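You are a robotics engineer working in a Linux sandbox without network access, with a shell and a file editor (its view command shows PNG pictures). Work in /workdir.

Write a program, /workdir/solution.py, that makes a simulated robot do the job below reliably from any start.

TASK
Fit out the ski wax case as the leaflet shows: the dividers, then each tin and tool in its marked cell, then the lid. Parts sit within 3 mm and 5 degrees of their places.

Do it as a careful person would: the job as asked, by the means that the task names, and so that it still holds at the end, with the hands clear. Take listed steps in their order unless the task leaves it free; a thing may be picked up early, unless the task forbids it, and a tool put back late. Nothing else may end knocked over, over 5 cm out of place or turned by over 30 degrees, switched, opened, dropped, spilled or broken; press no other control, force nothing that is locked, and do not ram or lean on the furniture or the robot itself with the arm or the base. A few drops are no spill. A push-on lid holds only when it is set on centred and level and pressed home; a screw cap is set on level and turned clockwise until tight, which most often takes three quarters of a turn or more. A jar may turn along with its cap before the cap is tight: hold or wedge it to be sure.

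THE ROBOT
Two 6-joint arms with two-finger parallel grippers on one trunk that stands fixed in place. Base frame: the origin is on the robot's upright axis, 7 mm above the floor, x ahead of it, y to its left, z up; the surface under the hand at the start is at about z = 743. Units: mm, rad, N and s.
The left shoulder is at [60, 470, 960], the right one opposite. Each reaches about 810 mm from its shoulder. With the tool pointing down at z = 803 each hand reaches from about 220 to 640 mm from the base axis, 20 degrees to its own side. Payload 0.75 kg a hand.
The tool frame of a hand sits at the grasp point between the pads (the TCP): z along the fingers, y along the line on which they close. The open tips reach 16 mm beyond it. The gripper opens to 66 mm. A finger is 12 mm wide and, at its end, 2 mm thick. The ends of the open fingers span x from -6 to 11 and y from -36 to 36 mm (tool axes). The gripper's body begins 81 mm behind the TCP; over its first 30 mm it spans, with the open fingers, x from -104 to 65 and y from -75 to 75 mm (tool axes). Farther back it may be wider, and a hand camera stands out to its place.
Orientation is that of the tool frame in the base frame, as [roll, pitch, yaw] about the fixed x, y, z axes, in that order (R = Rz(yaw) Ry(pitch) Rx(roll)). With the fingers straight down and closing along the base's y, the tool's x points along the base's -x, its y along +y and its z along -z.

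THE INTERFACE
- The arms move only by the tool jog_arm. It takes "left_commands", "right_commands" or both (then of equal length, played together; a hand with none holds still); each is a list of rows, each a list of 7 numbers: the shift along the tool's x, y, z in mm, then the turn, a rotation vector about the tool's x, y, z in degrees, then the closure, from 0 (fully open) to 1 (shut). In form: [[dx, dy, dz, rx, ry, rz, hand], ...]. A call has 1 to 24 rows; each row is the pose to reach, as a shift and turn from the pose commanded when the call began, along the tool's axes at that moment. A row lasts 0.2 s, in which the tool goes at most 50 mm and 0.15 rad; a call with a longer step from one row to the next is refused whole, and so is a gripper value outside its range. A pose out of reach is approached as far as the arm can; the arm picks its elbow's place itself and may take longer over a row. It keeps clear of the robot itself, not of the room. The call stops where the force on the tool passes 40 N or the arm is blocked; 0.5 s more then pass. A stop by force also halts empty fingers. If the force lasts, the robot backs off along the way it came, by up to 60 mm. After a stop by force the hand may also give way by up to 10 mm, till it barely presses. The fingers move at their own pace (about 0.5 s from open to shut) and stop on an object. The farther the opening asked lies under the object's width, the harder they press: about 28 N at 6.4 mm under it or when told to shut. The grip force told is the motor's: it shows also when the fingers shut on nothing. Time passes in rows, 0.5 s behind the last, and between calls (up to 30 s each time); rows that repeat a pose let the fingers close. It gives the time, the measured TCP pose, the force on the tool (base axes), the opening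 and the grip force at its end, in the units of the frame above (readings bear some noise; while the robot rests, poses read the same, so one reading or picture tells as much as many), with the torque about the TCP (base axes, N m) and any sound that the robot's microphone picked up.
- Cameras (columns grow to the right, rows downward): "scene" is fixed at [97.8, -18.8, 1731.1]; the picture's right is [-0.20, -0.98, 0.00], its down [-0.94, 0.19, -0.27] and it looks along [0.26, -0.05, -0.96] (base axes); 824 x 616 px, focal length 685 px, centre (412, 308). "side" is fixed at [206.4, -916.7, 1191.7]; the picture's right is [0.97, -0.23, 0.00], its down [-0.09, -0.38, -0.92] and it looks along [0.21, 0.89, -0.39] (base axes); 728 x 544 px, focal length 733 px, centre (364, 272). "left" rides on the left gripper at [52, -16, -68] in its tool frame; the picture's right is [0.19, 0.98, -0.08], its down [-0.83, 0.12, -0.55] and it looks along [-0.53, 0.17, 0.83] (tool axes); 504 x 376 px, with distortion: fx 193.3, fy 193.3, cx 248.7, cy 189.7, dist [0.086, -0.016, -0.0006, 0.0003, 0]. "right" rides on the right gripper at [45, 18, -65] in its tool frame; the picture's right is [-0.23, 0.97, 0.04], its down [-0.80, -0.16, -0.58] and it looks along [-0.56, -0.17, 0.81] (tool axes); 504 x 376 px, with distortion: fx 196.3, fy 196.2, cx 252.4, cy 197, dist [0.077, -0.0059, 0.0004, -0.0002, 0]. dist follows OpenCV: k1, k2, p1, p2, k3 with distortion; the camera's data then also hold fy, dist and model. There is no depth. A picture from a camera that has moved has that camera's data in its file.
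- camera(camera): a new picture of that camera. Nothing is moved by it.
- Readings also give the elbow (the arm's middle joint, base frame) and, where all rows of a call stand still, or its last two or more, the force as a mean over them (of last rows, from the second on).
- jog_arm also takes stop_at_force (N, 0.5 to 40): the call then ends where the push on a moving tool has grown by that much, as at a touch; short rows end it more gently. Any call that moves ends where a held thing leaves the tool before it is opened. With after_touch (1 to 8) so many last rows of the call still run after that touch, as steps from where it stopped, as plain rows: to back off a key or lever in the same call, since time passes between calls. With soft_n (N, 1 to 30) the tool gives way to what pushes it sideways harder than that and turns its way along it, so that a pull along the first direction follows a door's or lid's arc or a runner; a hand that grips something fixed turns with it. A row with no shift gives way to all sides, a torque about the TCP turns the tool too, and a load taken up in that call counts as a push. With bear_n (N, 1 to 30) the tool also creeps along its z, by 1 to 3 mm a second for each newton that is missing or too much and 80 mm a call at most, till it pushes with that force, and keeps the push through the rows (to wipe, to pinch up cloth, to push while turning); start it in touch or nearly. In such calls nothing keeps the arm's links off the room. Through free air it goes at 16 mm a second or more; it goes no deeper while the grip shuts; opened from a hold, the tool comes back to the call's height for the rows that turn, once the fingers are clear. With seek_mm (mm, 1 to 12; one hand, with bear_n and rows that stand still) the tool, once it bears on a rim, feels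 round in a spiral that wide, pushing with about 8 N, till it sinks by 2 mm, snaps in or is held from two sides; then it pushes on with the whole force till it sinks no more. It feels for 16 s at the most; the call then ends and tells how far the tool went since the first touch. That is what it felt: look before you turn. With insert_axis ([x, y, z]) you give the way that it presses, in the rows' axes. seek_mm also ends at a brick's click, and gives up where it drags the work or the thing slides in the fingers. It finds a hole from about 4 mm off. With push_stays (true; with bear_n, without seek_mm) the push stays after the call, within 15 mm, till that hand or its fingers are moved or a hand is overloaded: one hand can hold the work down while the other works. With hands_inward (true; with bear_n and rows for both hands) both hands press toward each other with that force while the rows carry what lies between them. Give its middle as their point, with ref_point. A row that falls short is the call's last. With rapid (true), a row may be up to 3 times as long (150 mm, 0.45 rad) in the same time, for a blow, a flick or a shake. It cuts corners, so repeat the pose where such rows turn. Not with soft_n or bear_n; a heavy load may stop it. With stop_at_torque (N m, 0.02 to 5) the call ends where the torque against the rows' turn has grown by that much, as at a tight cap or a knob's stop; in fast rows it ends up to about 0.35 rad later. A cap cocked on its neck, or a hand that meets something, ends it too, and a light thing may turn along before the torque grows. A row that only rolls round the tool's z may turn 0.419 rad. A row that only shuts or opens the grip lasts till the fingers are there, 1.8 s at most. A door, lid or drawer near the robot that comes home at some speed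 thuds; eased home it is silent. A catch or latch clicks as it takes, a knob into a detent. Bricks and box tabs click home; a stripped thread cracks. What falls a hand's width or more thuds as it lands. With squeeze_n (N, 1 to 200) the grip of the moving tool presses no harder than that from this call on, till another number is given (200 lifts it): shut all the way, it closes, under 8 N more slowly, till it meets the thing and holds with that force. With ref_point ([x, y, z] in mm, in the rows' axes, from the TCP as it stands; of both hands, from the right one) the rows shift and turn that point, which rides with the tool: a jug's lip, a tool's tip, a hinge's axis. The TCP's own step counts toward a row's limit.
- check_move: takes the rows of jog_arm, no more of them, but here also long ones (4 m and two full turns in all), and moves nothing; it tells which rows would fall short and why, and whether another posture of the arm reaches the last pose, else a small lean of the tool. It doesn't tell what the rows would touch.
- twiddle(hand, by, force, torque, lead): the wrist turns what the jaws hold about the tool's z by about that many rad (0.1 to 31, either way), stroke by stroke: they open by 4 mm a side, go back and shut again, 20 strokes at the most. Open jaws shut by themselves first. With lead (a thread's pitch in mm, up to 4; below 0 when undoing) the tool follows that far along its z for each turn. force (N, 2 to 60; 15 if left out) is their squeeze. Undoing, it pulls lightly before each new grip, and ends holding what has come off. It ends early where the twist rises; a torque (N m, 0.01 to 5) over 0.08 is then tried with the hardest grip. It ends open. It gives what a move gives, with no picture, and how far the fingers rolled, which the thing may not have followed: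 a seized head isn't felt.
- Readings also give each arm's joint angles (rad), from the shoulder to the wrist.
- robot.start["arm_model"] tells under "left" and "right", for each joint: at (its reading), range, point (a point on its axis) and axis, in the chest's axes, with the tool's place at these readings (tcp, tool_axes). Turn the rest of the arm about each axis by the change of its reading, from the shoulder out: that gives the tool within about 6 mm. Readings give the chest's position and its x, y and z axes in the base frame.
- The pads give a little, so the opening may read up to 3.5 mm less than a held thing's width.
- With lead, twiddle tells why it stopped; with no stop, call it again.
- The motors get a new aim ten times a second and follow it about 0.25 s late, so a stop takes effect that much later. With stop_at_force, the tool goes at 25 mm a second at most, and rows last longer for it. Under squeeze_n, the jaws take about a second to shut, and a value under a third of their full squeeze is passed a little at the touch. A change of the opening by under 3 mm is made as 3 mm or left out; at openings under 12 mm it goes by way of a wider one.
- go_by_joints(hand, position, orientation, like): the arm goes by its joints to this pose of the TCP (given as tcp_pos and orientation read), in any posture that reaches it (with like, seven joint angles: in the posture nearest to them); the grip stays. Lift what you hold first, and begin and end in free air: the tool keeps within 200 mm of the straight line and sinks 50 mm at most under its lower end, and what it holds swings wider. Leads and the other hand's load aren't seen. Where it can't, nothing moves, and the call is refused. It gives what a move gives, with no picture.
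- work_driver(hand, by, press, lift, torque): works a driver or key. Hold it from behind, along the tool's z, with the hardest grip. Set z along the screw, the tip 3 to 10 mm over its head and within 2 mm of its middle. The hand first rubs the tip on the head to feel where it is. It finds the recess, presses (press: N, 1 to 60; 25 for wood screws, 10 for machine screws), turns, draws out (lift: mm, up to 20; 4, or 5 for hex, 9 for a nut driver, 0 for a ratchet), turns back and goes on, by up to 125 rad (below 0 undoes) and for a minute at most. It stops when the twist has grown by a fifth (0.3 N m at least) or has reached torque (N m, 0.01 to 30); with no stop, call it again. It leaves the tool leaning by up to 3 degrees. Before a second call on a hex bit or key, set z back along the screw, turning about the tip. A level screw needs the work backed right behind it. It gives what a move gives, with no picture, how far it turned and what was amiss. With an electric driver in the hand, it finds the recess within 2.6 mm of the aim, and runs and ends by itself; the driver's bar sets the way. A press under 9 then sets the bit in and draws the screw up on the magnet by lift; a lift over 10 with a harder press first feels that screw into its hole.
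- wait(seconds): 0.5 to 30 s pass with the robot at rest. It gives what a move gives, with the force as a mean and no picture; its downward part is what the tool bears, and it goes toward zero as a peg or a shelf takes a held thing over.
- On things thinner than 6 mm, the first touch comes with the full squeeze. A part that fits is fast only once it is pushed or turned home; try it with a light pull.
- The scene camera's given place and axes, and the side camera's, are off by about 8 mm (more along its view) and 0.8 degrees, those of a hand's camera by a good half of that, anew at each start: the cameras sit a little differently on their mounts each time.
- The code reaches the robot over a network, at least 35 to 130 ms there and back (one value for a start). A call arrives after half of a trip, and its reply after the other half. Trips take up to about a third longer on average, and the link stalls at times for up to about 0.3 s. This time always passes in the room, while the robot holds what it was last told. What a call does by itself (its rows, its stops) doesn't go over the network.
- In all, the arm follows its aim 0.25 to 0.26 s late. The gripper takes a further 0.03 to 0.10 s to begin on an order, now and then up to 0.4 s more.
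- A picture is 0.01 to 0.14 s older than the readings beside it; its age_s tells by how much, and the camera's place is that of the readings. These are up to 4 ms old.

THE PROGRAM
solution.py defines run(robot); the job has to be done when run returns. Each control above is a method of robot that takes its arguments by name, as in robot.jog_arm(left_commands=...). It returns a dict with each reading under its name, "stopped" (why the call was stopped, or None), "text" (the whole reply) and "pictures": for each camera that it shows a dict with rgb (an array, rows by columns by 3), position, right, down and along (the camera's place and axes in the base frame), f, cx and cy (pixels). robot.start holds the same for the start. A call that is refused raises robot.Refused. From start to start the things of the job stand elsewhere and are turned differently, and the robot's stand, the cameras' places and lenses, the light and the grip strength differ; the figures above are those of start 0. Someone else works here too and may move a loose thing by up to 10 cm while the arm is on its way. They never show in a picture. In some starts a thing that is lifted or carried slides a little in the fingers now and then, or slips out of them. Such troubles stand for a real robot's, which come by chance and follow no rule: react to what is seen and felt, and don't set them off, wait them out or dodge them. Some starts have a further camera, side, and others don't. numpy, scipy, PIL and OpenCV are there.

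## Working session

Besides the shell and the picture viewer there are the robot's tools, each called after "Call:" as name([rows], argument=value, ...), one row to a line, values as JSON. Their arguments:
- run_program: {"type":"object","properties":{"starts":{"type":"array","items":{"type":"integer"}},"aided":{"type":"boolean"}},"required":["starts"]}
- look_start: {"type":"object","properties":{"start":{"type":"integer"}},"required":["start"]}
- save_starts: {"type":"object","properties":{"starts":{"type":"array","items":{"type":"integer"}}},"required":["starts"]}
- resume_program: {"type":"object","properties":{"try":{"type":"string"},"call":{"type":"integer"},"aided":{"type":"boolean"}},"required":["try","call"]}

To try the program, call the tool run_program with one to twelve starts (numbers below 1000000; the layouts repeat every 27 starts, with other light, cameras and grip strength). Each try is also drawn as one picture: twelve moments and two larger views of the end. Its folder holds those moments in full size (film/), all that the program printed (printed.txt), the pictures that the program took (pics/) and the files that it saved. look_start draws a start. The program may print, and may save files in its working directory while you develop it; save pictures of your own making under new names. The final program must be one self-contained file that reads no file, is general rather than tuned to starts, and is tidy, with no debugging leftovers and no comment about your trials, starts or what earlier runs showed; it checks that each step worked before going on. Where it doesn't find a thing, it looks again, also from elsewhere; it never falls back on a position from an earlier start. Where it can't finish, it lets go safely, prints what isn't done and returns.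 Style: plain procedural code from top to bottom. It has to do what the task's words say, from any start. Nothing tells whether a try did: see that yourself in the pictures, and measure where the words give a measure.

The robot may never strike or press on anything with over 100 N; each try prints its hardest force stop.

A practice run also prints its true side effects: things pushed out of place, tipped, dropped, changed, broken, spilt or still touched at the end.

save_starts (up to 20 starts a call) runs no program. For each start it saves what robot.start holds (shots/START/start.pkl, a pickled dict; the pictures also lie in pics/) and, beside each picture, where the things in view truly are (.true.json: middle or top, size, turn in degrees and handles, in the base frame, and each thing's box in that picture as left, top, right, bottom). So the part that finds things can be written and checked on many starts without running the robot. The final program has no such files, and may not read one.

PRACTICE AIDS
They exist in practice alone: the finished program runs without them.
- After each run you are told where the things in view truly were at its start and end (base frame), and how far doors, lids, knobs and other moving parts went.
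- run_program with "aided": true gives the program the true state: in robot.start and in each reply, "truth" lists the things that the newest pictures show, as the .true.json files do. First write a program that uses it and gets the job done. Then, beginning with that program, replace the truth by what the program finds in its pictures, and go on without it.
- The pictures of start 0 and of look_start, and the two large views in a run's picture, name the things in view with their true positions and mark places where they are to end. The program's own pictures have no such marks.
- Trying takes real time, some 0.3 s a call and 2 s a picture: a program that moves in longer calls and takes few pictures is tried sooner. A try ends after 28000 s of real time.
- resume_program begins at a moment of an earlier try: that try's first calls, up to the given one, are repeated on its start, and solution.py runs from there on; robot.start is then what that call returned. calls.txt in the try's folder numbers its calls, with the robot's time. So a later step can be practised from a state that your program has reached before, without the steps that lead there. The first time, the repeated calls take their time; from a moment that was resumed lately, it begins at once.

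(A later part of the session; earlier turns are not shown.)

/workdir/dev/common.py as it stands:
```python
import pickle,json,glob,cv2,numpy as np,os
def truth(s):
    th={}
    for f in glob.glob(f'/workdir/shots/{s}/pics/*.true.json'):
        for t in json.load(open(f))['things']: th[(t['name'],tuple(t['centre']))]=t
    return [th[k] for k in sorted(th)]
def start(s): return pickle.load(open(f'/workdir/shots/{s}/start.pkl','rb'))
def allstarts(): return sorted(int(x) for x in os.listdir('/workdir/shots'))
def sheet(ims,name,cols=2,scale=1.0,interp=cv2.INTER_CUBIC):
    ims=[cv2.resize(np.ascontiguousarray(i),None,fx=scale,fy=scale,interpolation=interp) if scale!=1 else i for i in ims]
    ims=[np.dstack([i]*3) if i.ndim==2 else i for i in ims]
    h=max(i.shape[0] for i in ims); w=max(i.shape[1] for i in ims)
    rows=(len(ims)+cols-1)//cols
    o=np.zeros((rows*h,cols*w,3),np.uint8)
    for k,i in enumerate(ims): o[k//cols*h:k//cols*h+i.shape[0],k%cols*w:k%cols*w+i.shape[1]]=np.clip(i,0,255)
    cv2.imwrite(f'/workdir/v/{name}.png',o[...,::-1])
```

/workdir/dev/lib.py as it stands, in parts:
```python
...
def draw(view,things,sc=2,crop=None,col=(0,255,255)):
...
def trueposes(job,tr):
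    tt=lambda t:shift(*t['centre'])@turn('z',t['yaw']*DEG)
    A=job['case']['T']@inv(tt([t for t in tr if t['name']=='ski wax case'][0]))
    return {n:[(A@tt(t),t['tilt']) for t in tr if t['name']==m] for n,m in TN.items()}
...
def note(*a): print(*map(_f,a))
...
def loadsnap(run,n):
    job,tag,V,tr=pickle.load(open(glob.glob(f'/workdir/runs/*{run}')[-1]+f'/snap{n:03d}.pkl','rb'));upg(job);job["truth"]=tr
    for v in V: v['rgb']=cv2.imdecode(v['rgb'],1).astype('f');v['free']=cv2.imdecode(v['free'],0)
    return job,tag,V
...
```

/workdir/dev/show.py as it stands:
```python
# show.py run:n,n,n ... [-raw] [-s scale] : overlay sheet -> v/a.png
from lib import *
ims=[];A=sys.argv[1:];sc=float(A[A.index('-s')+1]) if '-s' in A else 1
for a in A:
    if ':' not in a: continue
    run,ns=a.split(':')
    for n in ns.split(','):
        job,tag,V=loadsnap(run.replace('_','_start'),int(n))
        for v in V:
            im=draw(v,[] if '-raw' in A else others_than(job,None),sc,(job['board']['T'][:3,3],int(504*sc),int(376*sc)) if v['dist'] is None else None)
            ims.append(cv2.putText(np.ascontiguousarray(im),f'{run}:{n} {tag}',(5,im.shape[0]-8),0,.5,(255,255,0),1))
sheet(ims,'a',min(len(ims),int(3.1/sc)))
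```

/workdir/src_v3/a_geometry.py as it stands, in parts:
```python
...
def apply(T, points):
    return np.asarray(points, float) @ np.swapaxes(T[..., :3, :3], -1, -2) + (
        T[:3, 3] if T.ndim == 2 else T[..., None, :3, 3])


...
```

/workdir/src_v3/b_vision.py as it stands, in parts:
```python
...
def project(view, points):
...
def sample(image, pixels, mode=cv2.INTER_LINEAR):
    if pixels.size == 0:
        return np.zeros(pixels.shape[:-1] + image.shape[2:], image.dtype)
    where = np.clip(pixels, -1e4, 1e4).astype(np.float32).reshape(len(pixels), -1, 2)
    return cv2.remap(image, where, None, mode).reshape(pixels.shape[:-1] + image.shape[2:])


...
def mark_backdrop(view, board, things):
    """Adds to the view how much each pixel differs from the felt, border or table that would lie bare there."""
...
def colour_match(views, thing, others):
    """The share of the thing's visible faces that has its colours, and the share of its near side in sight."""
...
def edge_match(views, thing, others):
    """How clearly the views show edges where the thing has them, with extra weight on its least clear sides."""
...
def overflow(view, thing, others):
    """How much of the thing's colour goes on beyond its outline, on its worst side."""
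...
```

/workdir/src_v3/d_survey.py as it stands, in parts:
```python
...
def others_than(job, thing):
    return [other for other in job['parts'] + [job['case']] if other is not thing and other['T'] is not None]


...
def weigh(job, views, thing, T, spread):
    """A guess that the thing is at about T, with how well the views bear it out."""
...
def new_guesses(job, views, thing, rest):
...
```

View /workdir/v/a.png

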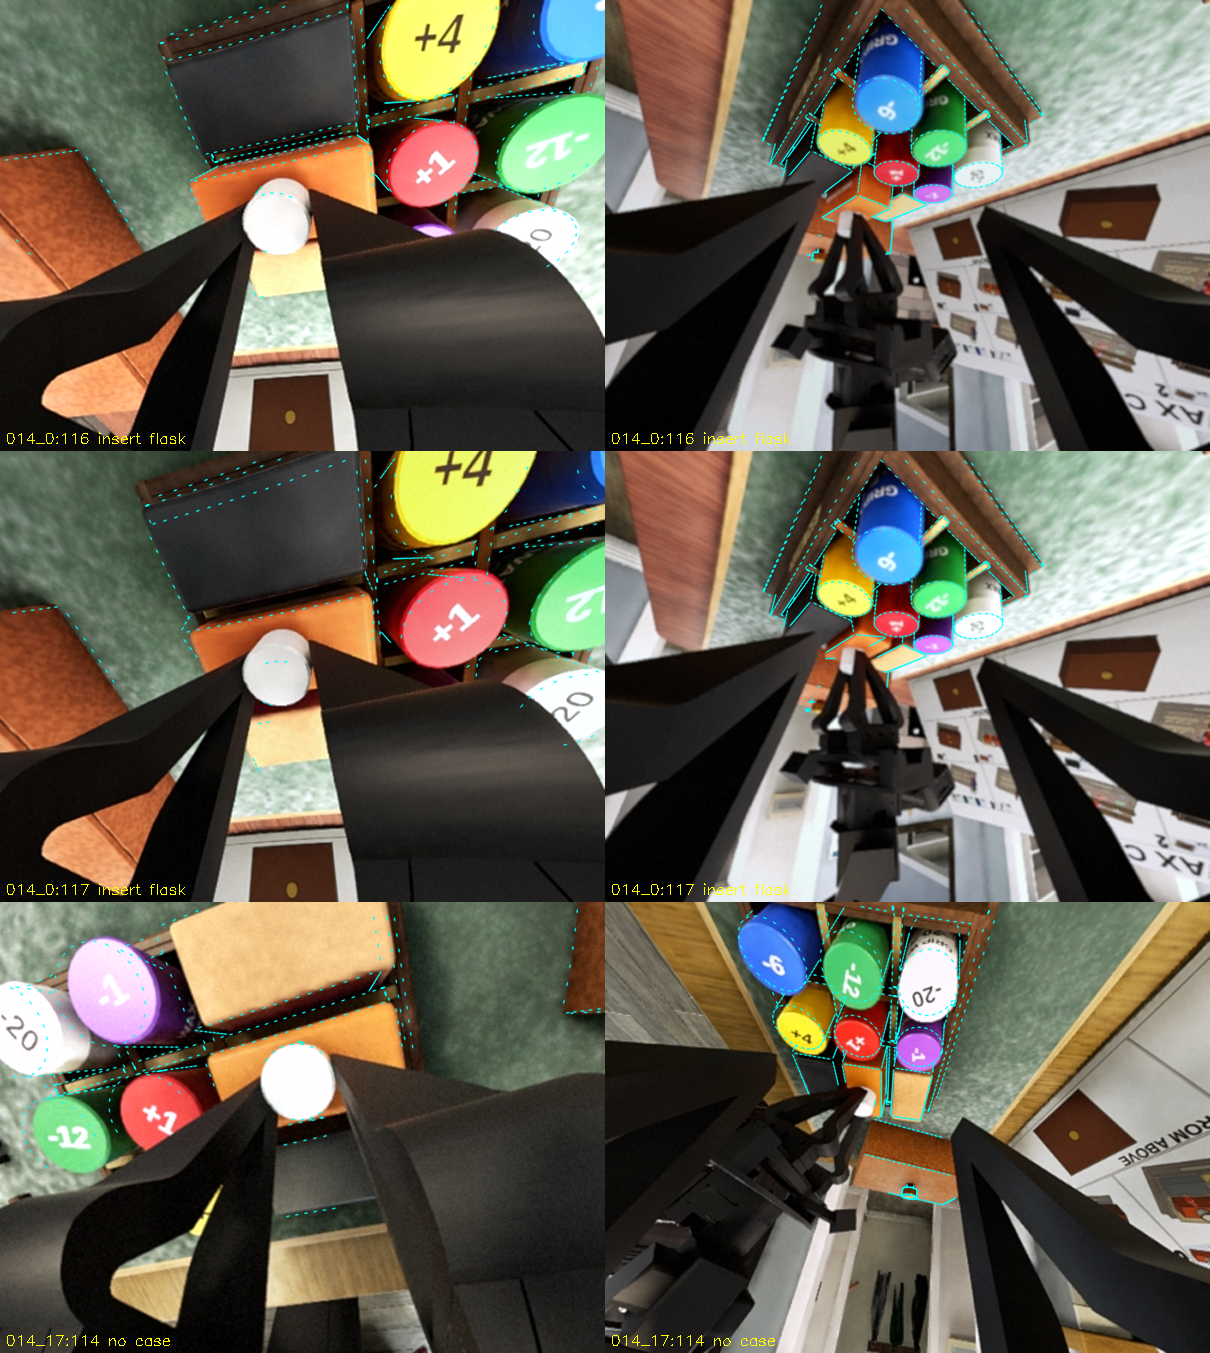

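```bash
cd /workdir/runs; python - <<'E'
import glob,re
for d in sorted(glob.glob('014_start*')):
    o=[];st=[]
    for l in open(d+'/log.txt'):
        if l.startswith('PLAN'): pl=l.split('[')[0].split()[-2];st=[]
        if l.startswith('  stage'): st.append(re.search(r'\[(.*?)\]',l)[1].split())
        if ' placed ' in l and 'divider' not in l and 'lid' not in l and st:
            v=re.search(r'\[(.*?)\]',l)[1].split()
            if (float(v[0])**2+float(v[1])**2)**.5>1.6: o.append('  %s lean%s: %s -> %s'%(l.split()[4],pl,' | '.join(' '.join(s[:5]) for s in st[-2:]),' '.join(v[:3])))
    print(d);print('\n'.join(o))
E
sed -n '/^PLAN (green/,/^PLAN (blue/p' 014_start0/log.txt | cut -c1-150
```

```text
014_start0
  green lean45.00: -1.9 1.7 16.3 0.2 0.9 | 1.6 -1.1 0.4 -0.1 -0.0 -> 1.2 -1.8 -0.5
  purple lean30.00: 1.9 1.0 14.6 0.1 -0.6 | -1.2 1.2 0.2 0.0 0.6 -> -1.9 -0.1 -0.7
  cork lean22.50: -0.8 -0.2 18.8 0.1 0.1 | -0.2 -1.0 -0.1 -0.2 -0.0 -> -0.1 -1.9 -0.0
  brush lean0.00: -1.0 1.2 18.1 0.0 -0.1 | 0.3 -0.6 -0.1 -0.2 -0.5 -> -0.0 -1.9 -0.9
014_start13
  purple lean15.00: -0.3 -1.4 16.9 -0.3 0.1 | -0.9 -0.9 -0.0 -0.1 -0.1 -> -1.6 -0.8 -0.0
014_start17
  purple lean22.50: -0.2 1.6 16.1 0.2 0.1 | -1.6 -1.3 0.3 -0.2 0.5 -> -0.8 -2.0 -0.2
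  flask lean22.67: -0.2 1.7 15.0 0.3 0.2 | 0.9 -1.7 0.4 -0.5 -0.1 -> 1.2 -1.8 0.4
014_start21
  blue lean60.00: -1.1 -0.0 15.9 -0.2 1.8 | -2.2 -1.4 0.4 -0.4 0.3 -> -3.0 -4.6 -0.3
014_start5
  yellow lean22.50: -1.2 -0.7 15.0 -0.1 0.2 | -0.3 0.7 -0.2 -0.1 -0.1 -> -1.6 0.4 -0.3
  purple lean7.50: 0.8 1.1 16.7 0.3 -0.3 | -0.5 -0.3 -0.4 -0.3 0.2 -> -1.8 -1.4 -0.7
014_start8
  red lean22.50: -0.5 0.1 18.0 -0.1 0.4 | 0.0 -1.0 0.2 -0.2 -0.2 -> -1.7 -1.4 -0.4
  brush lean0.00: -0.7 0.5 19.1 -0.2 0.0 | 1.7 -0.4 -0.3 0.1 -1.0 -> 0.3 -1.9 -1.2
PLAN (green tin left 2.90 1 45.75 30.00 0.00 [0.0 0.0 11.8])
  refine green tin 0.50 1.00 1.00 [-0.4 -2.4 -2.4] -10.34
#52 c308 t523 pick green tin True
   move 2 [0.1 0.2 -0.8] [0.0 -0.1 0.0]
  refine green tin 0.94 1.00 1.00 [-0.5 0.2 1.5] -9.03
#53 c310 t525 last look True
   move 1.50 [-3.5 0.4 -6.0] [0.5 0.7 -0.1]
   move 1.50 [1.6 -0.3 3.1] [-0.3 -0.3 0.2]
   move 1.50 [0.8 1.0 0.1] [0.4 -0.2 -0.4]
  gripped 34.40 35.75 [1.5 0.9 -1.3 0.0 0.0 -0.0]
   move None [-1.6 2.6 -3.8] [0.7 0.5 0.2]
STOPPED jog_arm stopped in row 5 (left hand): the held thing left the tool; the commanded pose is now the measured one
TEXT stopped in row 5 (left hand): the held thing left the tool; the commanded pose is now the measured one
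LOST green tin [643.8 148.7 96.6]
find_case 0.76 [0.1 0.3 0.0 0.0 0.0 0.0]
#54 c321 t542 survey (0.74 0.89 0.67 0.80 0.78 0.88 0.74 0.68 0.56)
PLAN (green tin left 3.06 1 45.75 30.00 0.00 [0.0 0.0 11.8])
  refine green tin 0.05 0.00 1.00 [-4.3 -3.8 0.3] -10.23
  refine blue tin 0.90 1.00 1.00 [-2.2 -1.9 -0.6] -0.81
#55 c326 t554 pick green tin False
   move None [-0.3 0.9 2.1] [-0.0 -0.1 0.0]
find_case 0.75 [0.1 0.3 0.0 0.0 0.0 0.0]
#56 c331 t563 survey (0.71 0.89 0.75 0.80 0.77 0.87 0.74 0.67 0.58)
PLAN (blue tin left 0.62 1 45.75 15.00 0.00 [0.0 0.0 11.8])
PLAN (green tin left 7.13 1 45.75 45.00 0.00 [0.0 0.0 11.8])
  refine green tin 0.86 0.97 0.92 [0.7 -1.8 -0.9] -9.49
#65 c371 t624 pick green tin True
   move 2 [-1.9 0.2 -4.5] [0.4 0.4 -0.1]
   move 2 [-0.6 -1.7 4.4] [-0.4 -0.6 -0.1]
   move 2 [-1.2 -1.7 -0.8] [-0.1 -0.2 -0.2]
   move 2 [1.1 0.0 -1.7] [-0.2 0.1 -0.0]
  refine green tin 0.74 0.96 1.00 [-0.1 -0.1 -0.2] -9.64
#66 c376 t628 last look True
   move 1.50 [0.3 1.0 0.6] [0.1 0.0 -0.0]
  gripped 34.10 35.75 [-0.5 -0.6 -1.0 0.0 0.0 0.0]
   move None [-1.8 1.1 -2.0] [0.0 0.1 0.3]
   move None [-0.9 0.2 -1.1] [0.2 0.4 -0.3]
  aim_camera right [-0.0 -161.1 100.7] 2.05
  track_case True 0.69 [0.4 -1.0 0.0 0.0 0.0 0.4]
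  side 0.78 [-0.2 0.5 0.2 -0.0 0.1 -0.5]
  held (0.65 0.65) [-0.8 0.0 -1.4 0.0 -1.8 -0.0] 34.10
#67 c385 t647 insert green tin 75 0
  stage 75 73.16 [-1.4 0.6 72.8 -0.0 -1.3 -0.7] [0.5 -2.2 2.2]
  track_case True 0.71 [-0.7 0.3 0.0 0.0 0.0 -0.7]
  side 0.74 [0.6 -0.0 0.3 -0.0 0.1 0.1]
  held (0.76 0.63) [0.2 0.0 0.0 -0.1 0.4 0.0] 34.10
#68 c388 t651 insert green tin 36.82 0
  stage 36.82 32.43 [-1.1 1.8 32.1 0.6 0.9 1.0] [-0.1 -0.2 0.7]
  track_case True 0.71 [0.3 0.5 0.0 0.0 0.0 0.2]
  side 0.74 [0.3 -0.5 0.3 -0.0 0.1 -0.1]
  held (0.66 0.65) [0.1 -0.1 0.2 0.0 0.7 -0.0] 34.10
#69 c391 t653 insert green tin 19.32 0
  stage 19.32 16.60 [-1.9 1.7 16.3 0.2 0.9 -0.2] [0.2 -1.4 0.3]
  track_case True 0.66 [0.3 -1.9 0.0 0.0 0.0 -0.3]
  side 0.72 [0.0 1.4 0.3 0.0 0.1 0.2]
  held (0.85 0.65) [0.4 -0.1 -0.5 -0.0 -0.0 0.0] 34.10
#70 c394 t656 insert green tin -3 0
  stage -3 0.46 [1.6 -1.1 0.4 -0.1 -0.0 0.3] [-2.6 7.1 4.5]
   move None [-0.5 0.5 0.4] [0.1 0.3 0.1]
   move None [-1.2 0.3 0.7] [-0.4 0.3 0.2]
  track_case True 0.74 [-0.4 2.0 0.0 0.0 0.0 0.2]
  side 0.75 [0.3 -0.5 0.3 -0.0 0.1 0.1]
#71 c401 t663 placed green tin True (0.80 0.83) [1.2 -1.8 -0.5 0.3 -1.6 -0.1]
find_case 0.75 [0.0 -0.2 0.0 0.0 0.0 0.0]
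#72 c406 t676 survey (0.69 0.78 0.78 0.86 0.73 0.68 0.57)
PLAN (purple tin left 4.31 1 45.75 30.00 0.00 [0.0 0.0 11.8])
  refine purple tin 0.82 1.00 1.00 [-0.7 -0.8 0.8] -0.67
  refine cork 0.91 0.41 0.50 [-0.5 0.3 0.9] -1.33
#73 c412 t691 pick purple tin True
   move 2 [-0.7 0.5 -2.1] [0.0 -0.0 -0.1]
  refine purple tin 0.86 1.00 1.00 [-0.3 0.1 0.3] -0.38
#74 c414 t693 last look True
   move 1.50 [-1.6 0.1 -2.8] [0.3 0.1 -0.1]
   move 1.50 [1.3 -2.4 5.8] [-0.4 -0.2 0.2]
   move 1.50 [0.4 -1.0 0.9] [-0.3 -0.1 0.1]
  gripped 34.10 35.75 [-1.2 -0.9 -0.0 0.0 -0.0 0.0]
   move None [-0.5 1.0 -3.1] [0.4 0.6 -0.1]
   move None [-0.5 0.6 -0.5] [0.1 0.2 0.0]
  aim_camera right [-140.8 -81.3 162.6] 2.32
  track_case True 0.71 [0.6 -1.0 0.0 0.0 0.0 -0.4]
  side 0.74 [-0.8 0.4 -0.1 0.2 -0.2 0.3]
  held (0.79 0.76) [0.3 -0.1 -0.4 0.1 0.2 0.0] 34.10
#75 c426 t717 insert purple tin 75 0
  stage 75 68.34 [2.7 -1.2 68.2 -0.1 -0.5 0.5] [-5.6 6.7 -1.3]
  track_case True 0.78 [-0.6 -0.0 0.0 0.0 0.0 0.2]
  side 0.76 [-0.2 0.4 -0.0 0.2 -0.2 0.1]
  held (0.79 0.78) [-0.2 -0.2 -0.2 0.0 -0.2 0.0] 34.10
#76 c429 t721 insert purple tin 36.82 0
  stage 36.82 30.89 [2.2 2.4 30.6 0.5 -0.9 -0.3] [-1.2 1.7 0.6]
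  track_case True 0.81 [0.5 -0.1 0.0 0.0 0.0 0.0]
  side 0.77 [-0.7 0.5 -0.1 0.2 -0.1 0.1]
  held (0.78 0.74) [0.0 0.1 0.1 0.0 -0.0 0.0] 34.10
#77 c432 t723 insert purple tin 19.32 0
  stage 19.32 14.76 [1.9 1.0 14.6 0.1 -0.6 -0.0] [1.0 -1.1 0.1]
  track_case True 0.84 [-0.1 0.3 0.0 0.0 0.0 -0.0]
  side 0.75 [-0.5 0.4 -0.0 0.2 -0.1 0.1]
  held (0.77 0.74) [0.0 -0.0 -0.0 -0.0 -0.0 -0.0] 34.10
#78 c435 t726 insert purple tin -3 0
  stage -3 0.41 [-1.2 1.2 0.2 0.0 0.6 -0.2] [2.8 -2.2 8.2]
   move None [1.1 0.6 0.8] [0.1 -0.2 0.3]
   move None [1.6 1.0 2.4] [0.2 -0.4 0.3]
  track_case True 0.67 [-0.1 -0.2 0.0 0.0 0.0 0.1]
  side 0.78 [-0.3 0.4 -0.0 0.2 -0.2 0.0]
#79 c442 t733 placed purple tin True (0.81 0.81) [-1.9 -0.1 -0.7 -0.9 -0.0 -0.2]
find_case 0.73 [-0.2 0.9 0.0 0.0 0.0 0.0]
#80 c448 t746 survey (0.80 0.78 0.82 0.74 0.69 0.56)
PLAN (red tin left 3.20 1 45.75 22.50 0.00 [0.0 0.0 17.8])
  refine red tin 0.70 1.00 1.00 [1.0 1.2 0.1] -1.46
  refine yellow tin 0 0.00 0.00 [-1.1 1.6 2.2] 1.17
#81 c452 t753 pick red tin True
   move 2 [-2.5 -0.7 -1.2] [0.1 0.4 -0.4]
   move 2 [-0.1 -1.2 -0.5] [-0.1 -0.2 -0.0]
  refine red tin 0.87 1.00 1.00 [-0.3 0.0 -0.2] -1.71
#82 c455 t755 last look True
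   move 1.50 [0.6 0.8 -0.2] [0.3 0.2 0.1]
  gripped 34.10 35.75 [-0.4 -1.1 -0.3 -0.0 -0.0 -0.0]
   move None [-0.1 1.0 0.1] [0.1 0.4 0.0]
   move None [1.2 0.0 0.1] [0.1 -0.2 0.1]
  aim_camera right [-171.5 -99.0 198.0] 2.82
  track_case True 0.67 [-0.2 0.8 0.0 0.0 0.0 -0.0]
  side 0.78 [-0.6 0.4 0.7 0.2 0.1 0.1]
  held (0.63 0.73) [0.7 -0.0 -1.9 0.0 -0.7 -0.0] 34.10
#83 c463 t769 insert red tin 75 0
  stage 75 71.87 [-0.5 -1.7 71.7 0.1 -0.5 0.0] [-6.2 8.9 -1.7]
  track_case True 0.71 [0.5 -0.6 0.0 0.0 0.0 0.2]
  side 0.76 [-0.8 0.7 -0.0 0.2 0.0 -0.0]
  held (0.80 0.76) [0.1 -0.2 -0.0 0.0 0.1 -0.0] 34.10
#84 c466 t773 insert red tin 36.82 0
  stage 36.82 34.84 [-1.2 -0.4 34.6 -0.1 0.7 -0.5] [0.9 -2.8 1.3]
  track_case True 0.54 [-0.6 0.3 0.0 0.0 0.0 -0.2]
  side 0.77 [-0.2 0.3 0.0 0.2 0.1 0.1]
  held (0.76 0.72) [-0.2 0.1 0.2 -0.0 -0.1 0.0] 34.10
#85 c469 t775 insert red tin 19.32 0
  stage 19.32 15.42 [-0.8 1.5 15.3 0.1 0.4 0.5] [1.4 -1.0 0.5]
  track_case True 0.62 [0.1 -0.3 0.0 0.0 0.0 -0.1]
  side 0.76 [-0.2 0.6 0.1 0.2 0.1 0.2]
  held (0.76 0.72) [-0.2 0.2 0.1 -0.0 -0.3 0.0] 34.10
#86 c472 t778 insert red tin -3 0
  stage -3 0.10 [-0.4 -0.2 -0.0 -0.1 -0.4 0.0] [-3.3 4.9 8.0]
   move None [0.7 -1.9 4.0] [-0.4 -0.2 0.0]
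   move None [0.1 0.6 1.4] [-0.3 -0.2 0.1]
  track_case True 0.75 [0.1 0.6 0.0 0.0 0.0 0.1]
  side 0.77 [-0.3 0.0 0.0 0.2 0.1 0.1]
#87 c479 t785 placed red tin True (0.85 0.88) [-0.2 -0.7 0.0 0.4 -1.5 -0.1]
find_case 0.75 [0.1 0.0 0.0 0.0 0.0 0.0]
#88 c485 t797 survey (0.91 0.83 0.75 0.67 0.57)
PLAN (yellow tin left 3.22 1 45.75 15.00 0.00 [0.0 0.0 17.8])
  refine yellow tin 0.93 0.96 1.00 [-0.4 1.2 1.8] 0.67
#89 c490 t808 pick yellow tin True
   move 2 [-1.0 -0.8 -2.2] [0.2 0.2 -0.0]
  refine yellow tin 0.97 1.00 1.00 [-0.1 -0.1 0.0] 0.64
#90 c492 t810 last look True
   move 1.50 [-0.7 1.1 -2.0] [0.2 0.6 -0.1]
  gripped 34.10 35.75 [-0.6 1.2 -3.0 -0.0 -0.0 0.0]
   move None [-0.2 1.2 0.4] [-0.2 0.0 -0.1]
   move None [-0.2 -0.7 0.1] [-0.3 -0.0 0.1]
  aim_camera right [-0.0 -195.1 121.9] 2.46
  track_case True 0.82 [0.4 0.2 0.0 0.0 0.0 -0.2]
  side 0.84 [-0.7 -0.0 0.2 -0.0 0.0 0.3]
  held (0.81 0.72) [0.8 -0.1 0.4 0.0 -0.2 0.0] 34.10
#91 c500 t825 insert yellow tin 75 0
  stage 75 74.15 [-0.5 -0.6 74.1 -0.1 -0.2 0.2] [-5.1 9.3 -1.4]
  track_case True 0.89 [-0.2 -0.2 0.0 0.0 0.0 0.3]
  side 0.83 [-0.5 0.1 0.2 -0.1 0.1 0.0]
  held (0.87 0.83) [0.0 0.0 0.2 -0.0 0.1 0.0] 34.10
#92 c503 t829 insert yellow tin 36.82 0
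  stage 36.82 32.88 [1.5 -0.7 32.7 -0.2 -0.5 -0.2] [0.1 0.9 1.8]
  track_case True 0.87 [-0.1 -0.2 0.0 0.0 0.0 0.0]
  side 0.82 [-0.4 0.3 0.2 -0.0 0.1 0.0]
  held (0.96 0.92) [-0.1 -0.0 0.2 -0.1 0.2 -0.0] 34.10
#93 c506 t832 insert yellow tin 19.32 0
  stage 19.32 14.64 [2.2 -1.1 14.5 -0.2 -0.4 -0.1] [-1.1 3.3 1.3]
  track_case True 0.87 [-0.0 -0.0 0.0 0.0 0.0 -0.1]
  side 0.82 [-0.4 0.4 0.1 -0.0 0.1 0.0]
  held (0.81 0.78) [0.0 -0.0 -0.1 -0.0 -0.8 0.0] 34.10
#94 c509 t834 insert yellow tin -3 0
  stage -3 0.36 [-0.9 0.7 0.2 0.0 -0.5 0.3] [1.5 -2.4 9.3]
   move None [0.9 -2.5 4.3] [-0.6 -0.2 -0.1]
   move None [-1.2 0.9 3.3] [-0.4 0.1 -0.2]
  track_case True 0.73 [0.1 0.6 0.0 0.0 0.0 -0.3]
  side 0.82 [-0.6 -0.3 0.2 -0.0 0.1 0.3]
#95 c516 t841 placed yellow tin True (0.96 0.97) [0.0 0.7 0.2 -0.5 -2.1 0.8]
find_case 0.73 [-0.1 -0.5 0.0 0.0 0.0 0.0]
#96 c523 t861 survey (0.79 0.73 0.66 0.57)
PLAN (cork right 2.52 1 45.75 22.50 0.00 [-14.9 0.0 16.8])
  refine cork 0.62 0.94 1.00 [-1.5 0.7 1.9] 0.00
#97 c527 t869 pick cork True
   move 2 [0.8 0.5 0.4] [-0.0 -0.1 -0.1]
  refine cork 0.77 0.99 1.00 [-0.4 0.6 -0.7] -0.62
#98 c529 t871 last look True
   move 1.50 [-1.3 0.3 0.9] [-0.1 0.1 -0.0]
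  gripped 34.70 35.75 [0.7 -0.1 0.3 0.0 -0.0 -0.0]
   move None [0.3 -0.5 -0.8] [0.0 0.1 -0.2]
   move None [0.6 -1.0 -1.6] [-0.2 -0.1 -0.3]
  aim_camera left [-97.5 168.9 121.9] 2.30
  track_case True 0.71 [-0.1 -0.9 0.0 0.0 0.0 0.4]
  side 0.70 [0.3 0.1 -0.8 0.1 -0.2 -0.0]
  held (0.62 0.55) [-0.8 0.5 -0.5 0.1 0.1 0.2] 34.70
#99 c537 t885 insert cork 75 0
  stage 75 74.59 [-0.1 0.1 74.5 0.0 0.2 -0.6] [6.0 4.1 -1.3]
  track_case True 0.74 [-0.4 -0.0 0.0 0.0 0.0 0.0]
  side 0.67 [0.7 0.1 -0.7 0.2 -0.2 -0.0]
  held (0.72 0.68) [-0.2 -0.1 0.1 -0.1 0.4 0.1] 34.70
#100 c540 t890 insert cork 36.82 0
  stage 36.82 36.97 [-0.2 0.2 36.7 0.3 0.3 -0.0] [2.0 0.6 2.1]
  track_case True 0.70 [0.2 -0.3 0.0 0.0 0.0 0.2]
  side 0.66 [0.5 0.4 -0.8 0.1 -0.2 -0.1]
  held (0.64 0.61) [0.2 0.0 0.4 -0.0 0.1 0.1] 34.70
#101 c543 t892 insert cork 19.32 0
  stage 19.32 18.97 [-0.8 -0.2 18.8 0.1 0.1 -0.3] [1.1 -0.5 2.3]
  track_case True 0.58 [-0.4 0.6 0.0 0.0 0.0 -0.3]
  side 0.67 [0.7 -0.1 -0.7 0.1 -0.2 0.0]
  held (0.67 0.63) [-0.1 0.1 -0.1 0.0 0.0 -0.0] 34.70
#102 c546 t895 insert cork -3 0
  stage -3 -0.02 [-0.2 -1.0 -0.1 -0.2 -0.0 0.2] [0.1 -1.4 7.6]
   move None [-0.3 -0.8 -1.8] [-0.4 0.0 0.2]
   move None [-0.5 -1.5 -0.1] [-0.3 -0.2 -0.1]
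  track_case True 0.60 [0.6 0.1 0.0 0.0 0.0 -0.2]
  side 0.71 [0.1 -0.3 -0.6 0.2 -0.1 0.2]
#103 c553 t902 placed cork True (0.82 0.84) [-0.1 -1.9 -0.0 -1.4 0.1 0.4]
find_case 0.69 [-0.1 -0.0 0.0 0.0 0.0 0.0]
#104 c558 t914 survey (0.72 0.65 0.56)
PLAN (brush right 0.96 1 45.75 0.00 0.00 [-14.9 0.0 10.8])
  refine brush 0.87 1.00 1.00 [-0.8 0.7 -0.8] -1.33
#105 c562 t921 pick brush True
   move 2 [3.9 3.5 3.8] [0.5 -1.0 -0.4]
   move 2 [-1.5 0.9 -3.9] [0.1 0.4 0.1]
   move 2 [-1.3 -0.7 -1.9] [-0.2 0.4 -0.2]
  refine brush 0.73 1.00 1.00 [-0.2 0.0 -0.5] -1.98
#106 c566 t925 last look True
   move 1.50 [-0.2 -0.1 -1.1] [-0.1 -0.0 -0.0]
  gripped 35.00 35.75 [-0.1 -0.2 -1.3 0.0 -0.0 -0.0]
   move None [-1.4 -0.6 -2.2] [-0.1 0.3 -0.1]
   move None [-0.0 -1.7 -0.3] [0.0 -0.0 -0.2]
  aim_camera left [0.0 198.0 198.0] 2.84
  track_case True 0.64 [-0.1 0.7 0.0 0.0 0.0 0.2]
  side 0.55 [-0.4 0.1 -0.2 -0.0 0.1 0.3]
  held (0.69 0.65) [0.3 0.2 -0.6 0.1 0.2 0.3] 35.00
#107 c574 t940 insert brush 75 0
  stage 75 73.10 [-0.1 0.7 72.8 -0.0 0.5 -0.1] [4.9 3.6 -2.1]
  track_case True 0.55 [-0.2 -0.7 0.0 0.0 0.0 0.1]
  side 0.54 [-0.3 0.6 -0.4 0.0 0.2 0.2]
  held (0.62 0.58) [0.0 0.2 -0.4 -0.1 0.1 0.0] 35.00
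#108 c577 t944 insert brush 36.82 0
  stage 36.82 35.72 [-0.5 0.6 35.5 0.4 0.2 -0.1] [0.1 -0.7 1.1]
  track_case True 0.59 [-0.2 0.6 0.0 0.0 0.0 -0.1]
  side 0.53 [-0.2 0.2 -0.3 0.0 0.1 0.2]
  held (0.47 0.43 0.24 0.13 0.37 0.23 0.10) [-0.2 0.0 -0.0 -0.0 -0.2 0.0] 35.00
#109 c580 t946 insert brush 19.32 0
  stage 19.32 18.18 [-1.0 1.2 18.1 0.0 -0.1 -0.1] [0.1 1.2 1.3]
  track_case True 0.59 [0.0 -0.1 0.0 0.0 0.0 -0.1]
  side 0.53 [-0.1 0.3 0.1 -0.0 0.1 0.0]
  held (0.50 0.47 0.37 0.40 0.38 0.38 0.21) [-0.2 -0.1 0.1 0.0 -0.4 -0.0] 35.00
#110 c583 t949 insert brush -3 0
  stage -3 0.35 [0.3 -0.6 -0.1 -0.2 -0.5 0.2] [-1.4 -1.3 9.9]
   move None [-0.2 -0.1 -1.0] [-0.1 0.0 -0.2]
   move None [-0.2 -0.5 -0.4] [-0.2 0.1 0.1]
  track_case True 0.62 [0.4 -0.8 0.0 0.0 0.0 0.0]
  side 0.56 [-0.6 1.0 -0.2 -0.0 0.2 0.1]
#111 c590 t956 placed brush True (0.70 0.70) [-0.0 -1.9 -0.9 2.4 0.3 0.3]
find_case 0.65 [-0.3 0.2 0.0 0.0 0.0 0.0]
#112 c595 t967 survey (0.66 0.56)
PLAN (flask right 0.14 1 34.83 7.50 0.00 [0.0 0.0 17.3])
  refine flask 0.81 0.95 0.92 [0.6 2.7 -1.2] -1.50
  refine lid 0.71 0.84 0.80 [1.9 0.9 -2.0] -3.03
#113 c599 t972 pick flask True
   move 2 [1.1 0.4 0.3] [0.1 -0.1 0.0]
  refine flask 0.86 0.91 0.86 [0.0 -0.0 -0.0] -1.47
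#114 c601 t974 last look True
   move 1.50 [-0.9 -0.8 0.0] [0.2 -0.1 0.2]
  gripped 22.60 24.83 [-0.8 0.8 -0.5 -0.0 0.0 0.0]
   move None [0.1 -0.1 -1.1] [-0.3 0.2 -0.1]
   move None [-1.4 -0.4 -0.9] [-0.0 0.3 -0.2]
  aim_camera left [-97.5 168.9 121.9] 2.30
  track_case True 0.49 [-0.9 0.5 0.0 0.0 0.0 -0.2]
  track_case False 0.64 [-0.2 0.5 0.0 0.0 0.0 0.1]
  side 0.65 [-0.1 0.6 -0.1 0.1 -0.2 0.1]
  held (0.46 0.43 0.16 0.34 0.34 0.34 0.17) [-0.4 -0.1 -0.1 0.1 -0.1 0.3] 22.60
#115 c609 t989 insert flask 75 0
  stage 75 71.85 [2.9 -1.5 71.7 0.1 -0.2 -0.2] [-3.9 -4.1 -1.9]
  track_case True 0.41 [-1.1 1.2 0.0 0.0 0.0 0.7]
  track_case False 0.68 [-0.1 0.4 0.0 0.0 0.0 0.1]
  side 0.69 [0.0 0.5 -0.2 0.1 -0.2 0.1]
  held (0.65 0.61) [0.1 -0.0 0.1 0.1 -0.4 0.0] 22.60
#116 c612 t993 insert flask 36.82 0
  stage 36.82 34.99 [-0.9 -1.2 34.9 0.4 -0.0 0.4] [1.1 1.6 0.3]
  track_case True 0.54 [-0.8 3.8 0.0 0.0 0.0 1.5]
  side 0.64 [0.7 -3.5 -0.2 0.1 -0.0 -1.3]
  held (0.40 0.33 0.24 0.28 0.25 0.43 0.26) [-1.2 0.4 -0.0 -0.1 19.5 0.3] 22.60
#117 c615 t996 insert flask 19.32 0
  stage 19.32 27.81 [0.3 -10.1 20.2 -19.5 0.4 -2.0] [1.5 0.5 2.0]
  track_case True 0 [0.0 -0.0 0.0 0.0 0.0 -0.0]
  track_case False 0.66 [4.9 3.2 0.0 0.0 0.0 1.6]
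  side 0.67 [0.2 0.2 -0.1 0.0 -0.2 0.1]
  held (0.39 0.62) [0.7 0.1 0.1 -0.1 -14.3 0.3] 22.60
#118 c619 t1000 insert flask 19.32 0.50
  stage 19.32 33.16 [-7.6 1.7 26.9 15.1 0.8 -1.6] [1.1 -1.1 10.9]
  track_case True 0.43 [-1.1 0.1 0.0 0.0 0.0 0.1]
  track_case False 0.69 [0.0 0.1 0.0 0.0 0.0 0.1]
  side 0.69 [0.2 0.2 -0.1 0.0 -0.2 0.1]
  held (0.76 0.75) [0.5 0.1 -0.1 -0.2 -0.9 0.7] 22.90
#119 c623 t1008 insert flask 19.32 1.00
  stage 19.32 19.38 [-0.3 0.0 18.9 0.9 0.3 -0.5] [-1.9 -2.0 1.4]
  track_case True 0.79 [-0.3 -0.6 0.0 0.0 0.0 -0.1]
  side 0.69 [0.6 0.8 -0.2 0.0 -0.2 0.2]
  held (0.60 0.59) [-0.3 -0.2 -0.5 0.0 -0.0 0.1] 22.60
#120 c626 t1011 insert flask -3 0
  stage -3 -0.31 [0.8 1.0 -0.4 -0.0 0.1 -0.1] [0.6 0.3 3.7]
   move None [-0.3 -0.1 -1.0] [-0.0 -0.0 0.1]
   move None [0.2 -0.1 -1.2] [-0.2 0.1 0.1]
  track_case True 0.49 [-0.8 0.3 0.0 0.0 0.0 -0.1]
  track_case False 0.66 [0.4 0.6 0.0 0.0 0.0 0.2]
  side 0.67 [0.6 0.7 -0.2 0.0 -0.2 0.2]
#121 c633 t1017 placed flask True (0.78 0.71) [0.5 0.8 -0.6 1.1 -0.1 -0.3]
find_case 0.65 [-0.1 0.8 0.0 0.0 0.0 0.0]
#122 c638 t1029 survey (0.57)
PLAN (lid right 0.02 1 35.82 0.00 0.00 [0.0 0.0 33.7])
  refine lid 0.69 0.93 0.87 [-2.0 0.5 1.1] -1.80
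#123 c642 t1035 pick lid True
   move 2 [0.8 -1.5 1.5] [0.0 -0.2 -0.0]
  refine lid 0.61 0.89 0.79 [-0.0 -0.0 0.0] -1.69
#124 c644 t1037 last look True
   move 1.50 [-0.4 -1.1 -0.7] [0.1 0.1 -0.1]
  gripped 25.70 25.82 [-0.2 1.1 -1.0 0.0 -0.0 0.0]
   move None [-3.1 1.4 -3.3] [-0.2 0.5 -0.2]
   move None [-0.0 -0.1 -5.6] [0.0 0.4 0.2]
  aim_camera left [-205.6 118.7 148.4] 4.57
  track_case False 0.68 [0.0 0.9 0.0 0.0 0.0 0.6]
  side 0.66 [0.0 0.1 -0.1 0.0 -0.1 -0.0]
  held (0.65 0.57) [-0.3 0.3 1.4 0.5 0.1 1.6] 25.70
#125 c652 t1054 insert lid 75 0
  stage 75 71.12 [1.0 -3.2 69.8 0.2 -0.6 -2.2] [-4.9 -4.9 -2.0]
  track_case False 0.76 [0.3 0.5 0.0 0.0 0.0 -0.3]
  side 0.78 [0.1 0.2 -0.4 0.0 -0.1 -0.0]
  held (0.50 0.62) [-0.0 -0.1 4.9 -0.2 0.1 1.2] 25.70
#126 c655 t1059 insert lid 36.82 0
  stage 36.82 30.05 [-0.2 -0.8 29.0 -0.6 -0.1 -1.0] [0.5 0.0 -0.1]
   line_up [-0.5 -1.0 25.5 0.1 0.1 -0.1]
   line_up [0.8 1.1 28.3 0.1 0.1 0.1]
   line_up [-0.1 -0.8 28.0 0.1 -0.1 -0.1]
   line_up [1.6 0.5 26.4 -0.1 0.0 0.3]
   line_up [-0.0 -0.4 26.3 0.1 0.1 0.0]
  track_case False 0.79 [0.0 0.1 0.0 0.0 0.0 0.1]
  side 0.81 [0.1 0.2 -0.5 0.1 -0.1 -0.0]
  held (0.74 0.70) [-0.2 -0.1 0.4 -0.1 -0.0 0.1] 25.70
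#127 c668 t1081 insert lid 19.32 0
  stage 19.32 16.89 [-0.7 0.2 16.4 -0.1 0.2 -0.1] [0.6 1.6 0.6]
  track_case False 0.70 [-0.0 0.2 0.0 0.0 0.0 -0.0]
  side 0.70 [0.1 0.1 -0.3 0.0 -0.1 -0.0]
  held (0.71 0.66) [0.1 -0.0 0.1 -0.0 -0.4 -0.0] 25.70
#128 c671 t1085 insert lid 4.89 0
  stage 4.89 2.74 [0.9 -0.2 2.5 -0.1 0.1 -0.0] [0.3 0.1 -0.1]
  track_case False 0.71 [0.0 0.0 0.0 0.0 0.0 0.1]
  side 0.70 [0.1 0.2 -0.5 0.0 -0.0 -0.0]
  held (0.70 0.66) [-0.1 -0.0 0.1 -0.2 -0.0 0.1] 25.70
#129 c674 t1087 insert lid -3 0
  stage -3 -0.57 [-1.0 -0.0 -0.7 -0.0 0.1 -0.1] [-0.2 -0.6 14.5]
   move None [-0.5 -0.6 -0.4] [-0.1 0.0 -0.0]
   move None [-0.2 -0.6 1.2] [0.0 -0.1 0.1]
  track_case False 0.72 [-0.1 -0.1 0.0 0.0 0.0 -0.0]
  side 0.73 [0.1 0.2 -0.4 0.0 -0.0 -0.0]
#130 c681 t1094 placed lid True (0.74 0.75) [-0.9 -0.1 -0.4 0.2 0.1 -0.1]
END 685 1106.00 1369.34 54.27
```

```bash
cd /workdir/dev; sed -n '/^#95 /,/^#106/p' ../runs/014_start13/log.txt | cut -c1-150; python show.py 014_13:96 014_0:53,54 -s 1
```

```text
#95 c487 t847 pick brush True
   move 2 [-0.2 -0.8 -1.1] [0.1 0.1 -0.1]
  refine brush 0.18 0.95 1.00 [-0.3 -0.0 0.7] -4.94
#96 c489 t848 last look False
   move None [0.0 -0.2 0.9] [-0.0 -0.1 0.1]
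find_case 0.67 [-0.0 -0.4 0.0 0.0 0.0 0.0]
#97 c493 t854 survey (0.42 0.44 0.52)
PLAN (brush right 1.66 1 45.59 7.50 0.00 [0.0 0.0 10.7])
  refine brush 0.38 1.00 1.00 [4.0 -0.1 -2.7] -8.46
#98 c497 t866 pick brush False
   move None [1.4 0.4 1.2] [0.1 -0.2 -0.1]
find_case 0.67 [-0.0 -0.4 0.0 0.0 0.0 0.0]
#99 c501 t871 survey (0.38 0.43 0.52)
PLAN (brush right 1.34 1 45.59 0.00 0.00 [14.8 0.0 10.7])
  refine brush 0.41 1.00 1.00 [-5.4 -1.8 -1.0] -6.63
#100 c505 t883 pick brush False
   move None [-0.3 0.1 0.2] [0.1 -0.1 -0.1]
find_case 0.68 [-0.0 -0.4 0.0 0.0 0.0 0.0]
#101 c509 t889 survey (0.38 0.44 0.52)
PLAN (brush right 3.40 1 45.59 7.50 0.00 [14.8 0.0 16.7])
  refine brush 0.45 0.99 1.00 [1.9 -0.6 -0.4] -6.10
#102 c513 t901 pick brush True
   move 2 [-0.7 -0.0 -0.8] [-0.2 0.1 0.2]
  refine brush 0.51 1.00 1.00 [3.4 0.5 -0.5] -6.60
#103 c515 t902 last look True
   move 1.50 [0.1 -0.7 -0.2] [0.1 0.1 -0.3]
  gripped 0.00 35.59 [0.8 0.4 -0.4 0.0 0.0 -0.0]
   move None [-0.2 -0.3 1.0] [0.1 -0.3 0.2]
find_case 0.67 [-0.0 -0.4 0.0 0.0 0.0 0.0]
#104 c522 t914 survey (0.42 0.43 0.53)
PLAN (brush right 3.58 1 45.59 0.00 0.00 [-14.8 0.0 10.7])
  refine brush 0.35 1.00 1.00 [1.2 -3.6 -3.3] -9.93
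#105 c526 t926 pick brush False
   move None [1.4 0.1 1.0] [0.1 -0.2 0.1]
find_case 0.67 [-0.0 -0.4 0.0 0.0 0.0 0.0]
#106 c530 t932 survey (0.40 0.43 0.53)
```

View /workdir/v/a.png

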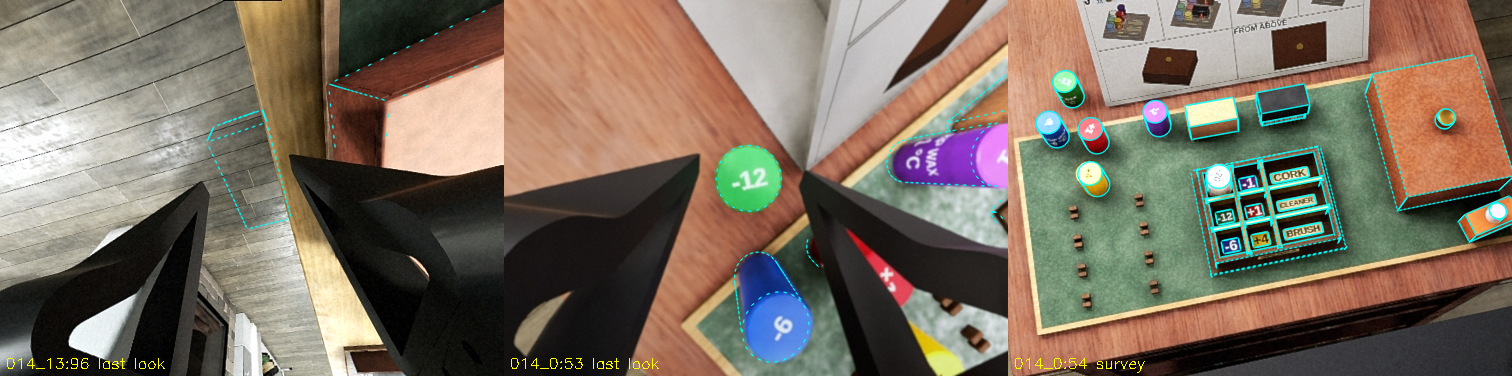

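```bash
cd /workdir/dev; grep -h "survey\|closer" ../runs/014_start13/log.txt | cut -c1-120 | head -16; cat > t1.py <<'E'
from lib import *
ims=[]
for n in (1,94):
    job,tag,V=loadsnap('014_start13',n);v=V[0];b=job['parts'][11];print(tag,b['T'] if b['T'] is None else b['T'][:3,3],b['match'])
    T=trueposes(job,job['truth'])['brush'][0][0];mark_backdrop(v,job['board'],others_than(job,None))
    g=weigh(job,[v],b,T,3);o=others_than(job,b);note(g['match'],edge_match([v],g,o),colour_match([v],g,o),overflow(v,g,o),g['T'][:3,3]-T[:3,3],sample(v['rgb'],project(v,apply(T,[[0,0,25]])))[0],sample(v['novel'],project(v,apply(T,[[0,0,25]]))))
    note([(q['T'][:3,3],q['match']) for q in new_guesses(job,[v],b,np.eye(4))])
ims=[draw(v,[],1.3,(job['board']['T'][:3,3],760,460)),draw(dict(v,rgb=np.dstack([v['novel']*255]*3)),[],1.3,(job['board']['T'][:3,3],760,460))]
sheet(ims,'a',2)
E
python t1.py
```

```text
#1 c50 t92 survey (0.81 0.75 0.59 0.49 0.82 0.54 0.45 0.31 0 0.81 0.67 0.35 0.44 0.52)
#10 c92 t172 survey (0.76 0.60 0.48 0.79 0.61 0.47 0.31 0.28 0.77 0.68 0.43 0.44 0.52)
#19 c134 t243 survey (0.60 0.48 0.80 0.65 0.48 0.41 0.28 0.76 0.68 0.42 0.44 0.52)
#28 c175 t315 survey (0.48 0.80 0.67 0.39 0.36 0.28 0.75 0.67 0.42 0.44 0.52)
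#38 c232 t418 survey (0.81 0.65 0.47 0.36 0.28 0.77 0.67 0.43 0.44 0.52)
#46 c267 t477 survey (0.64 0.43 0.35 0.26 0.76 0.67 0.42 0.44 0.52)
#54 c302 t535 survey (0.48 0.34 0.28 0.76 0.69 0.43 0.44 0.52)
#62 c342 t609 survey (0.37 0.28 0.75 0.69 0.42 0.44 0.52)
#70 c377 t667 survey (0.26 0.81 0.68 0.43 0.44 0.52)
#78 c412 t724 survey (0.77 0.68 0.43 0.44 0.52)
#86 c447 t778 survey (0.67 0.42 0.44 0.52)
#94 c483 t835 survey (0.42 0.44 0.52)
#97 c493 t854 survey (0.42 0.44 0.52)
#99 c501 t871 survey (0.38 0.43 0.52)
#101 c509 t889 survey (0.38 0.44 0.52)
#104 c522 t914 survey (0.42 0.43 0.53)
survey [ 551.152 -395.082   16.806] 0.3533546419033609Traceback (most recent call last):
  File "/workdir/dev/t1.py", line 5, in <module>
    T=trueposes(job,job['truth'])['brush'][0][0];mark_backdrop(v,job['board'],others_than(job,None))
      ~~~~~~~~~^^^^^^^^^^^^^^^^^^
  File "/workdir/dev/lib.py", line 23, in trueposes
    A=job['case']['T']@inv(tt([t for t in tr if t['name']=='ski wax case'][0]))
                              ~~~~~~~~~~~~~~~~~~~~~~~~~~~~~~~~~~~~~~~~~~~~^^^
IndexError: list index out of range
```

View /workdir/v/a.png

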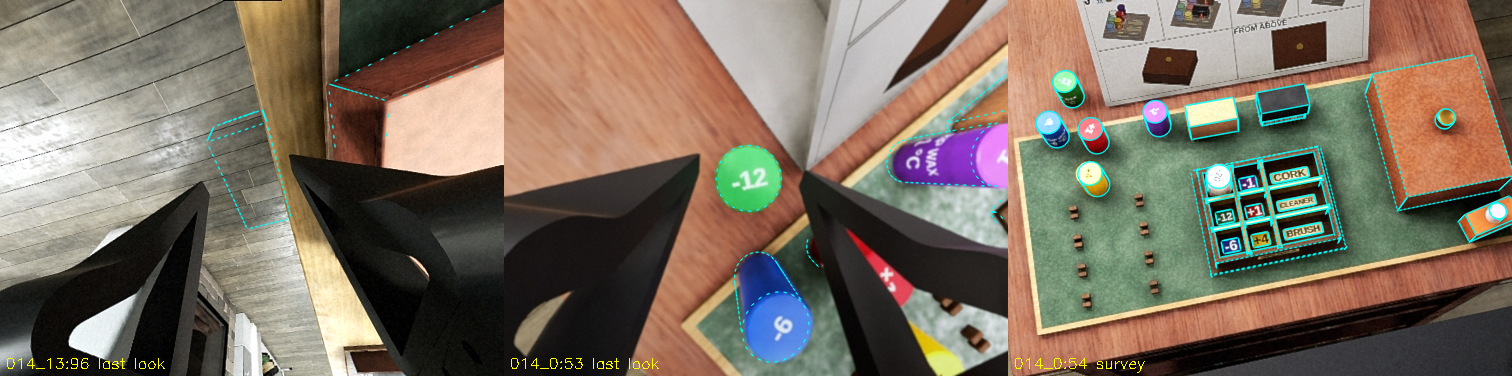

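```bash
cd /workdir/dev; sed -i "s/job\['truth'\]/truth(13)/" t1.py; python t1.py 2>&1 | tail -8;  python -c "
from common import *
print([t['name'] for t in truth(13)])"; grep -n "def truth" -A6 common.py
```

```text
survey [ 551.152 -395.082   16.806] 0.3533546419033609
0.29 0.80 (0.38 1.00) 0.27 [0.3 0.8 0.0] [187.9 187.2 168.3] [1.0]
(([551.2 -395.1 16.8] 0.35) ([698.7 -368.8 16.8] 0.26) ([622.5 -382.4 16.8] 0.31) ([774.7 -355.0 16.8] 0.27) ([831.3 -364.1 16.8] 0.14) ([471.9 -408.9 16.8] 0.32) ([708.4 -424.2 16.8] 0.08))
survey [ 551.152 -395.082   16.806] 0.4198774571608216
0.30 0.81 (0.39 1.00) 0.35 [1.1 -0.2 0.0] [186.3 185.1 166.5] [1.0]
(([551.1 -395.1 16.8] 0.35) ([698.7 -368.8 16.8] 0.25) ([774.7 -355.0 16.8] 0.27) ([622.5 -382.4 16.8] 0.31) ([831.3 -364.1 16.8] 0.14) ([471.9 -408.9 16.8] 0.33) ([708.4 -424.2 16.8] 0.08))
['black ski brush', 'blue wax tin', 'green project board', 'green wax tin', 'long divider', 'long divider', 'orange cleaner flask', 'purple wax tin', 'red wax tin', 'short divider', 'short divider', 'ski wax case', 'wax case lid', 'waxing cork', 'white wax tin', 'yellow wax tin']
2:def truth(s):
3-    th={}
4-    for f in glob.glob(f'/workdir/shots/{s}/pics/*.true.json'):
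5-        for t in json.load(open(f))['things']: th[(t['name'],tuple(t['centre']))]=t
6-    return [th[k] for k in sorted(th)]
7-def start(s): return pickle.load(open(f'/workdir/shots/{s}/start.pkl','rb'))
8-def allstarts(): return sorted(int(x) for x in os.listdir('/workdir/shots'))
```

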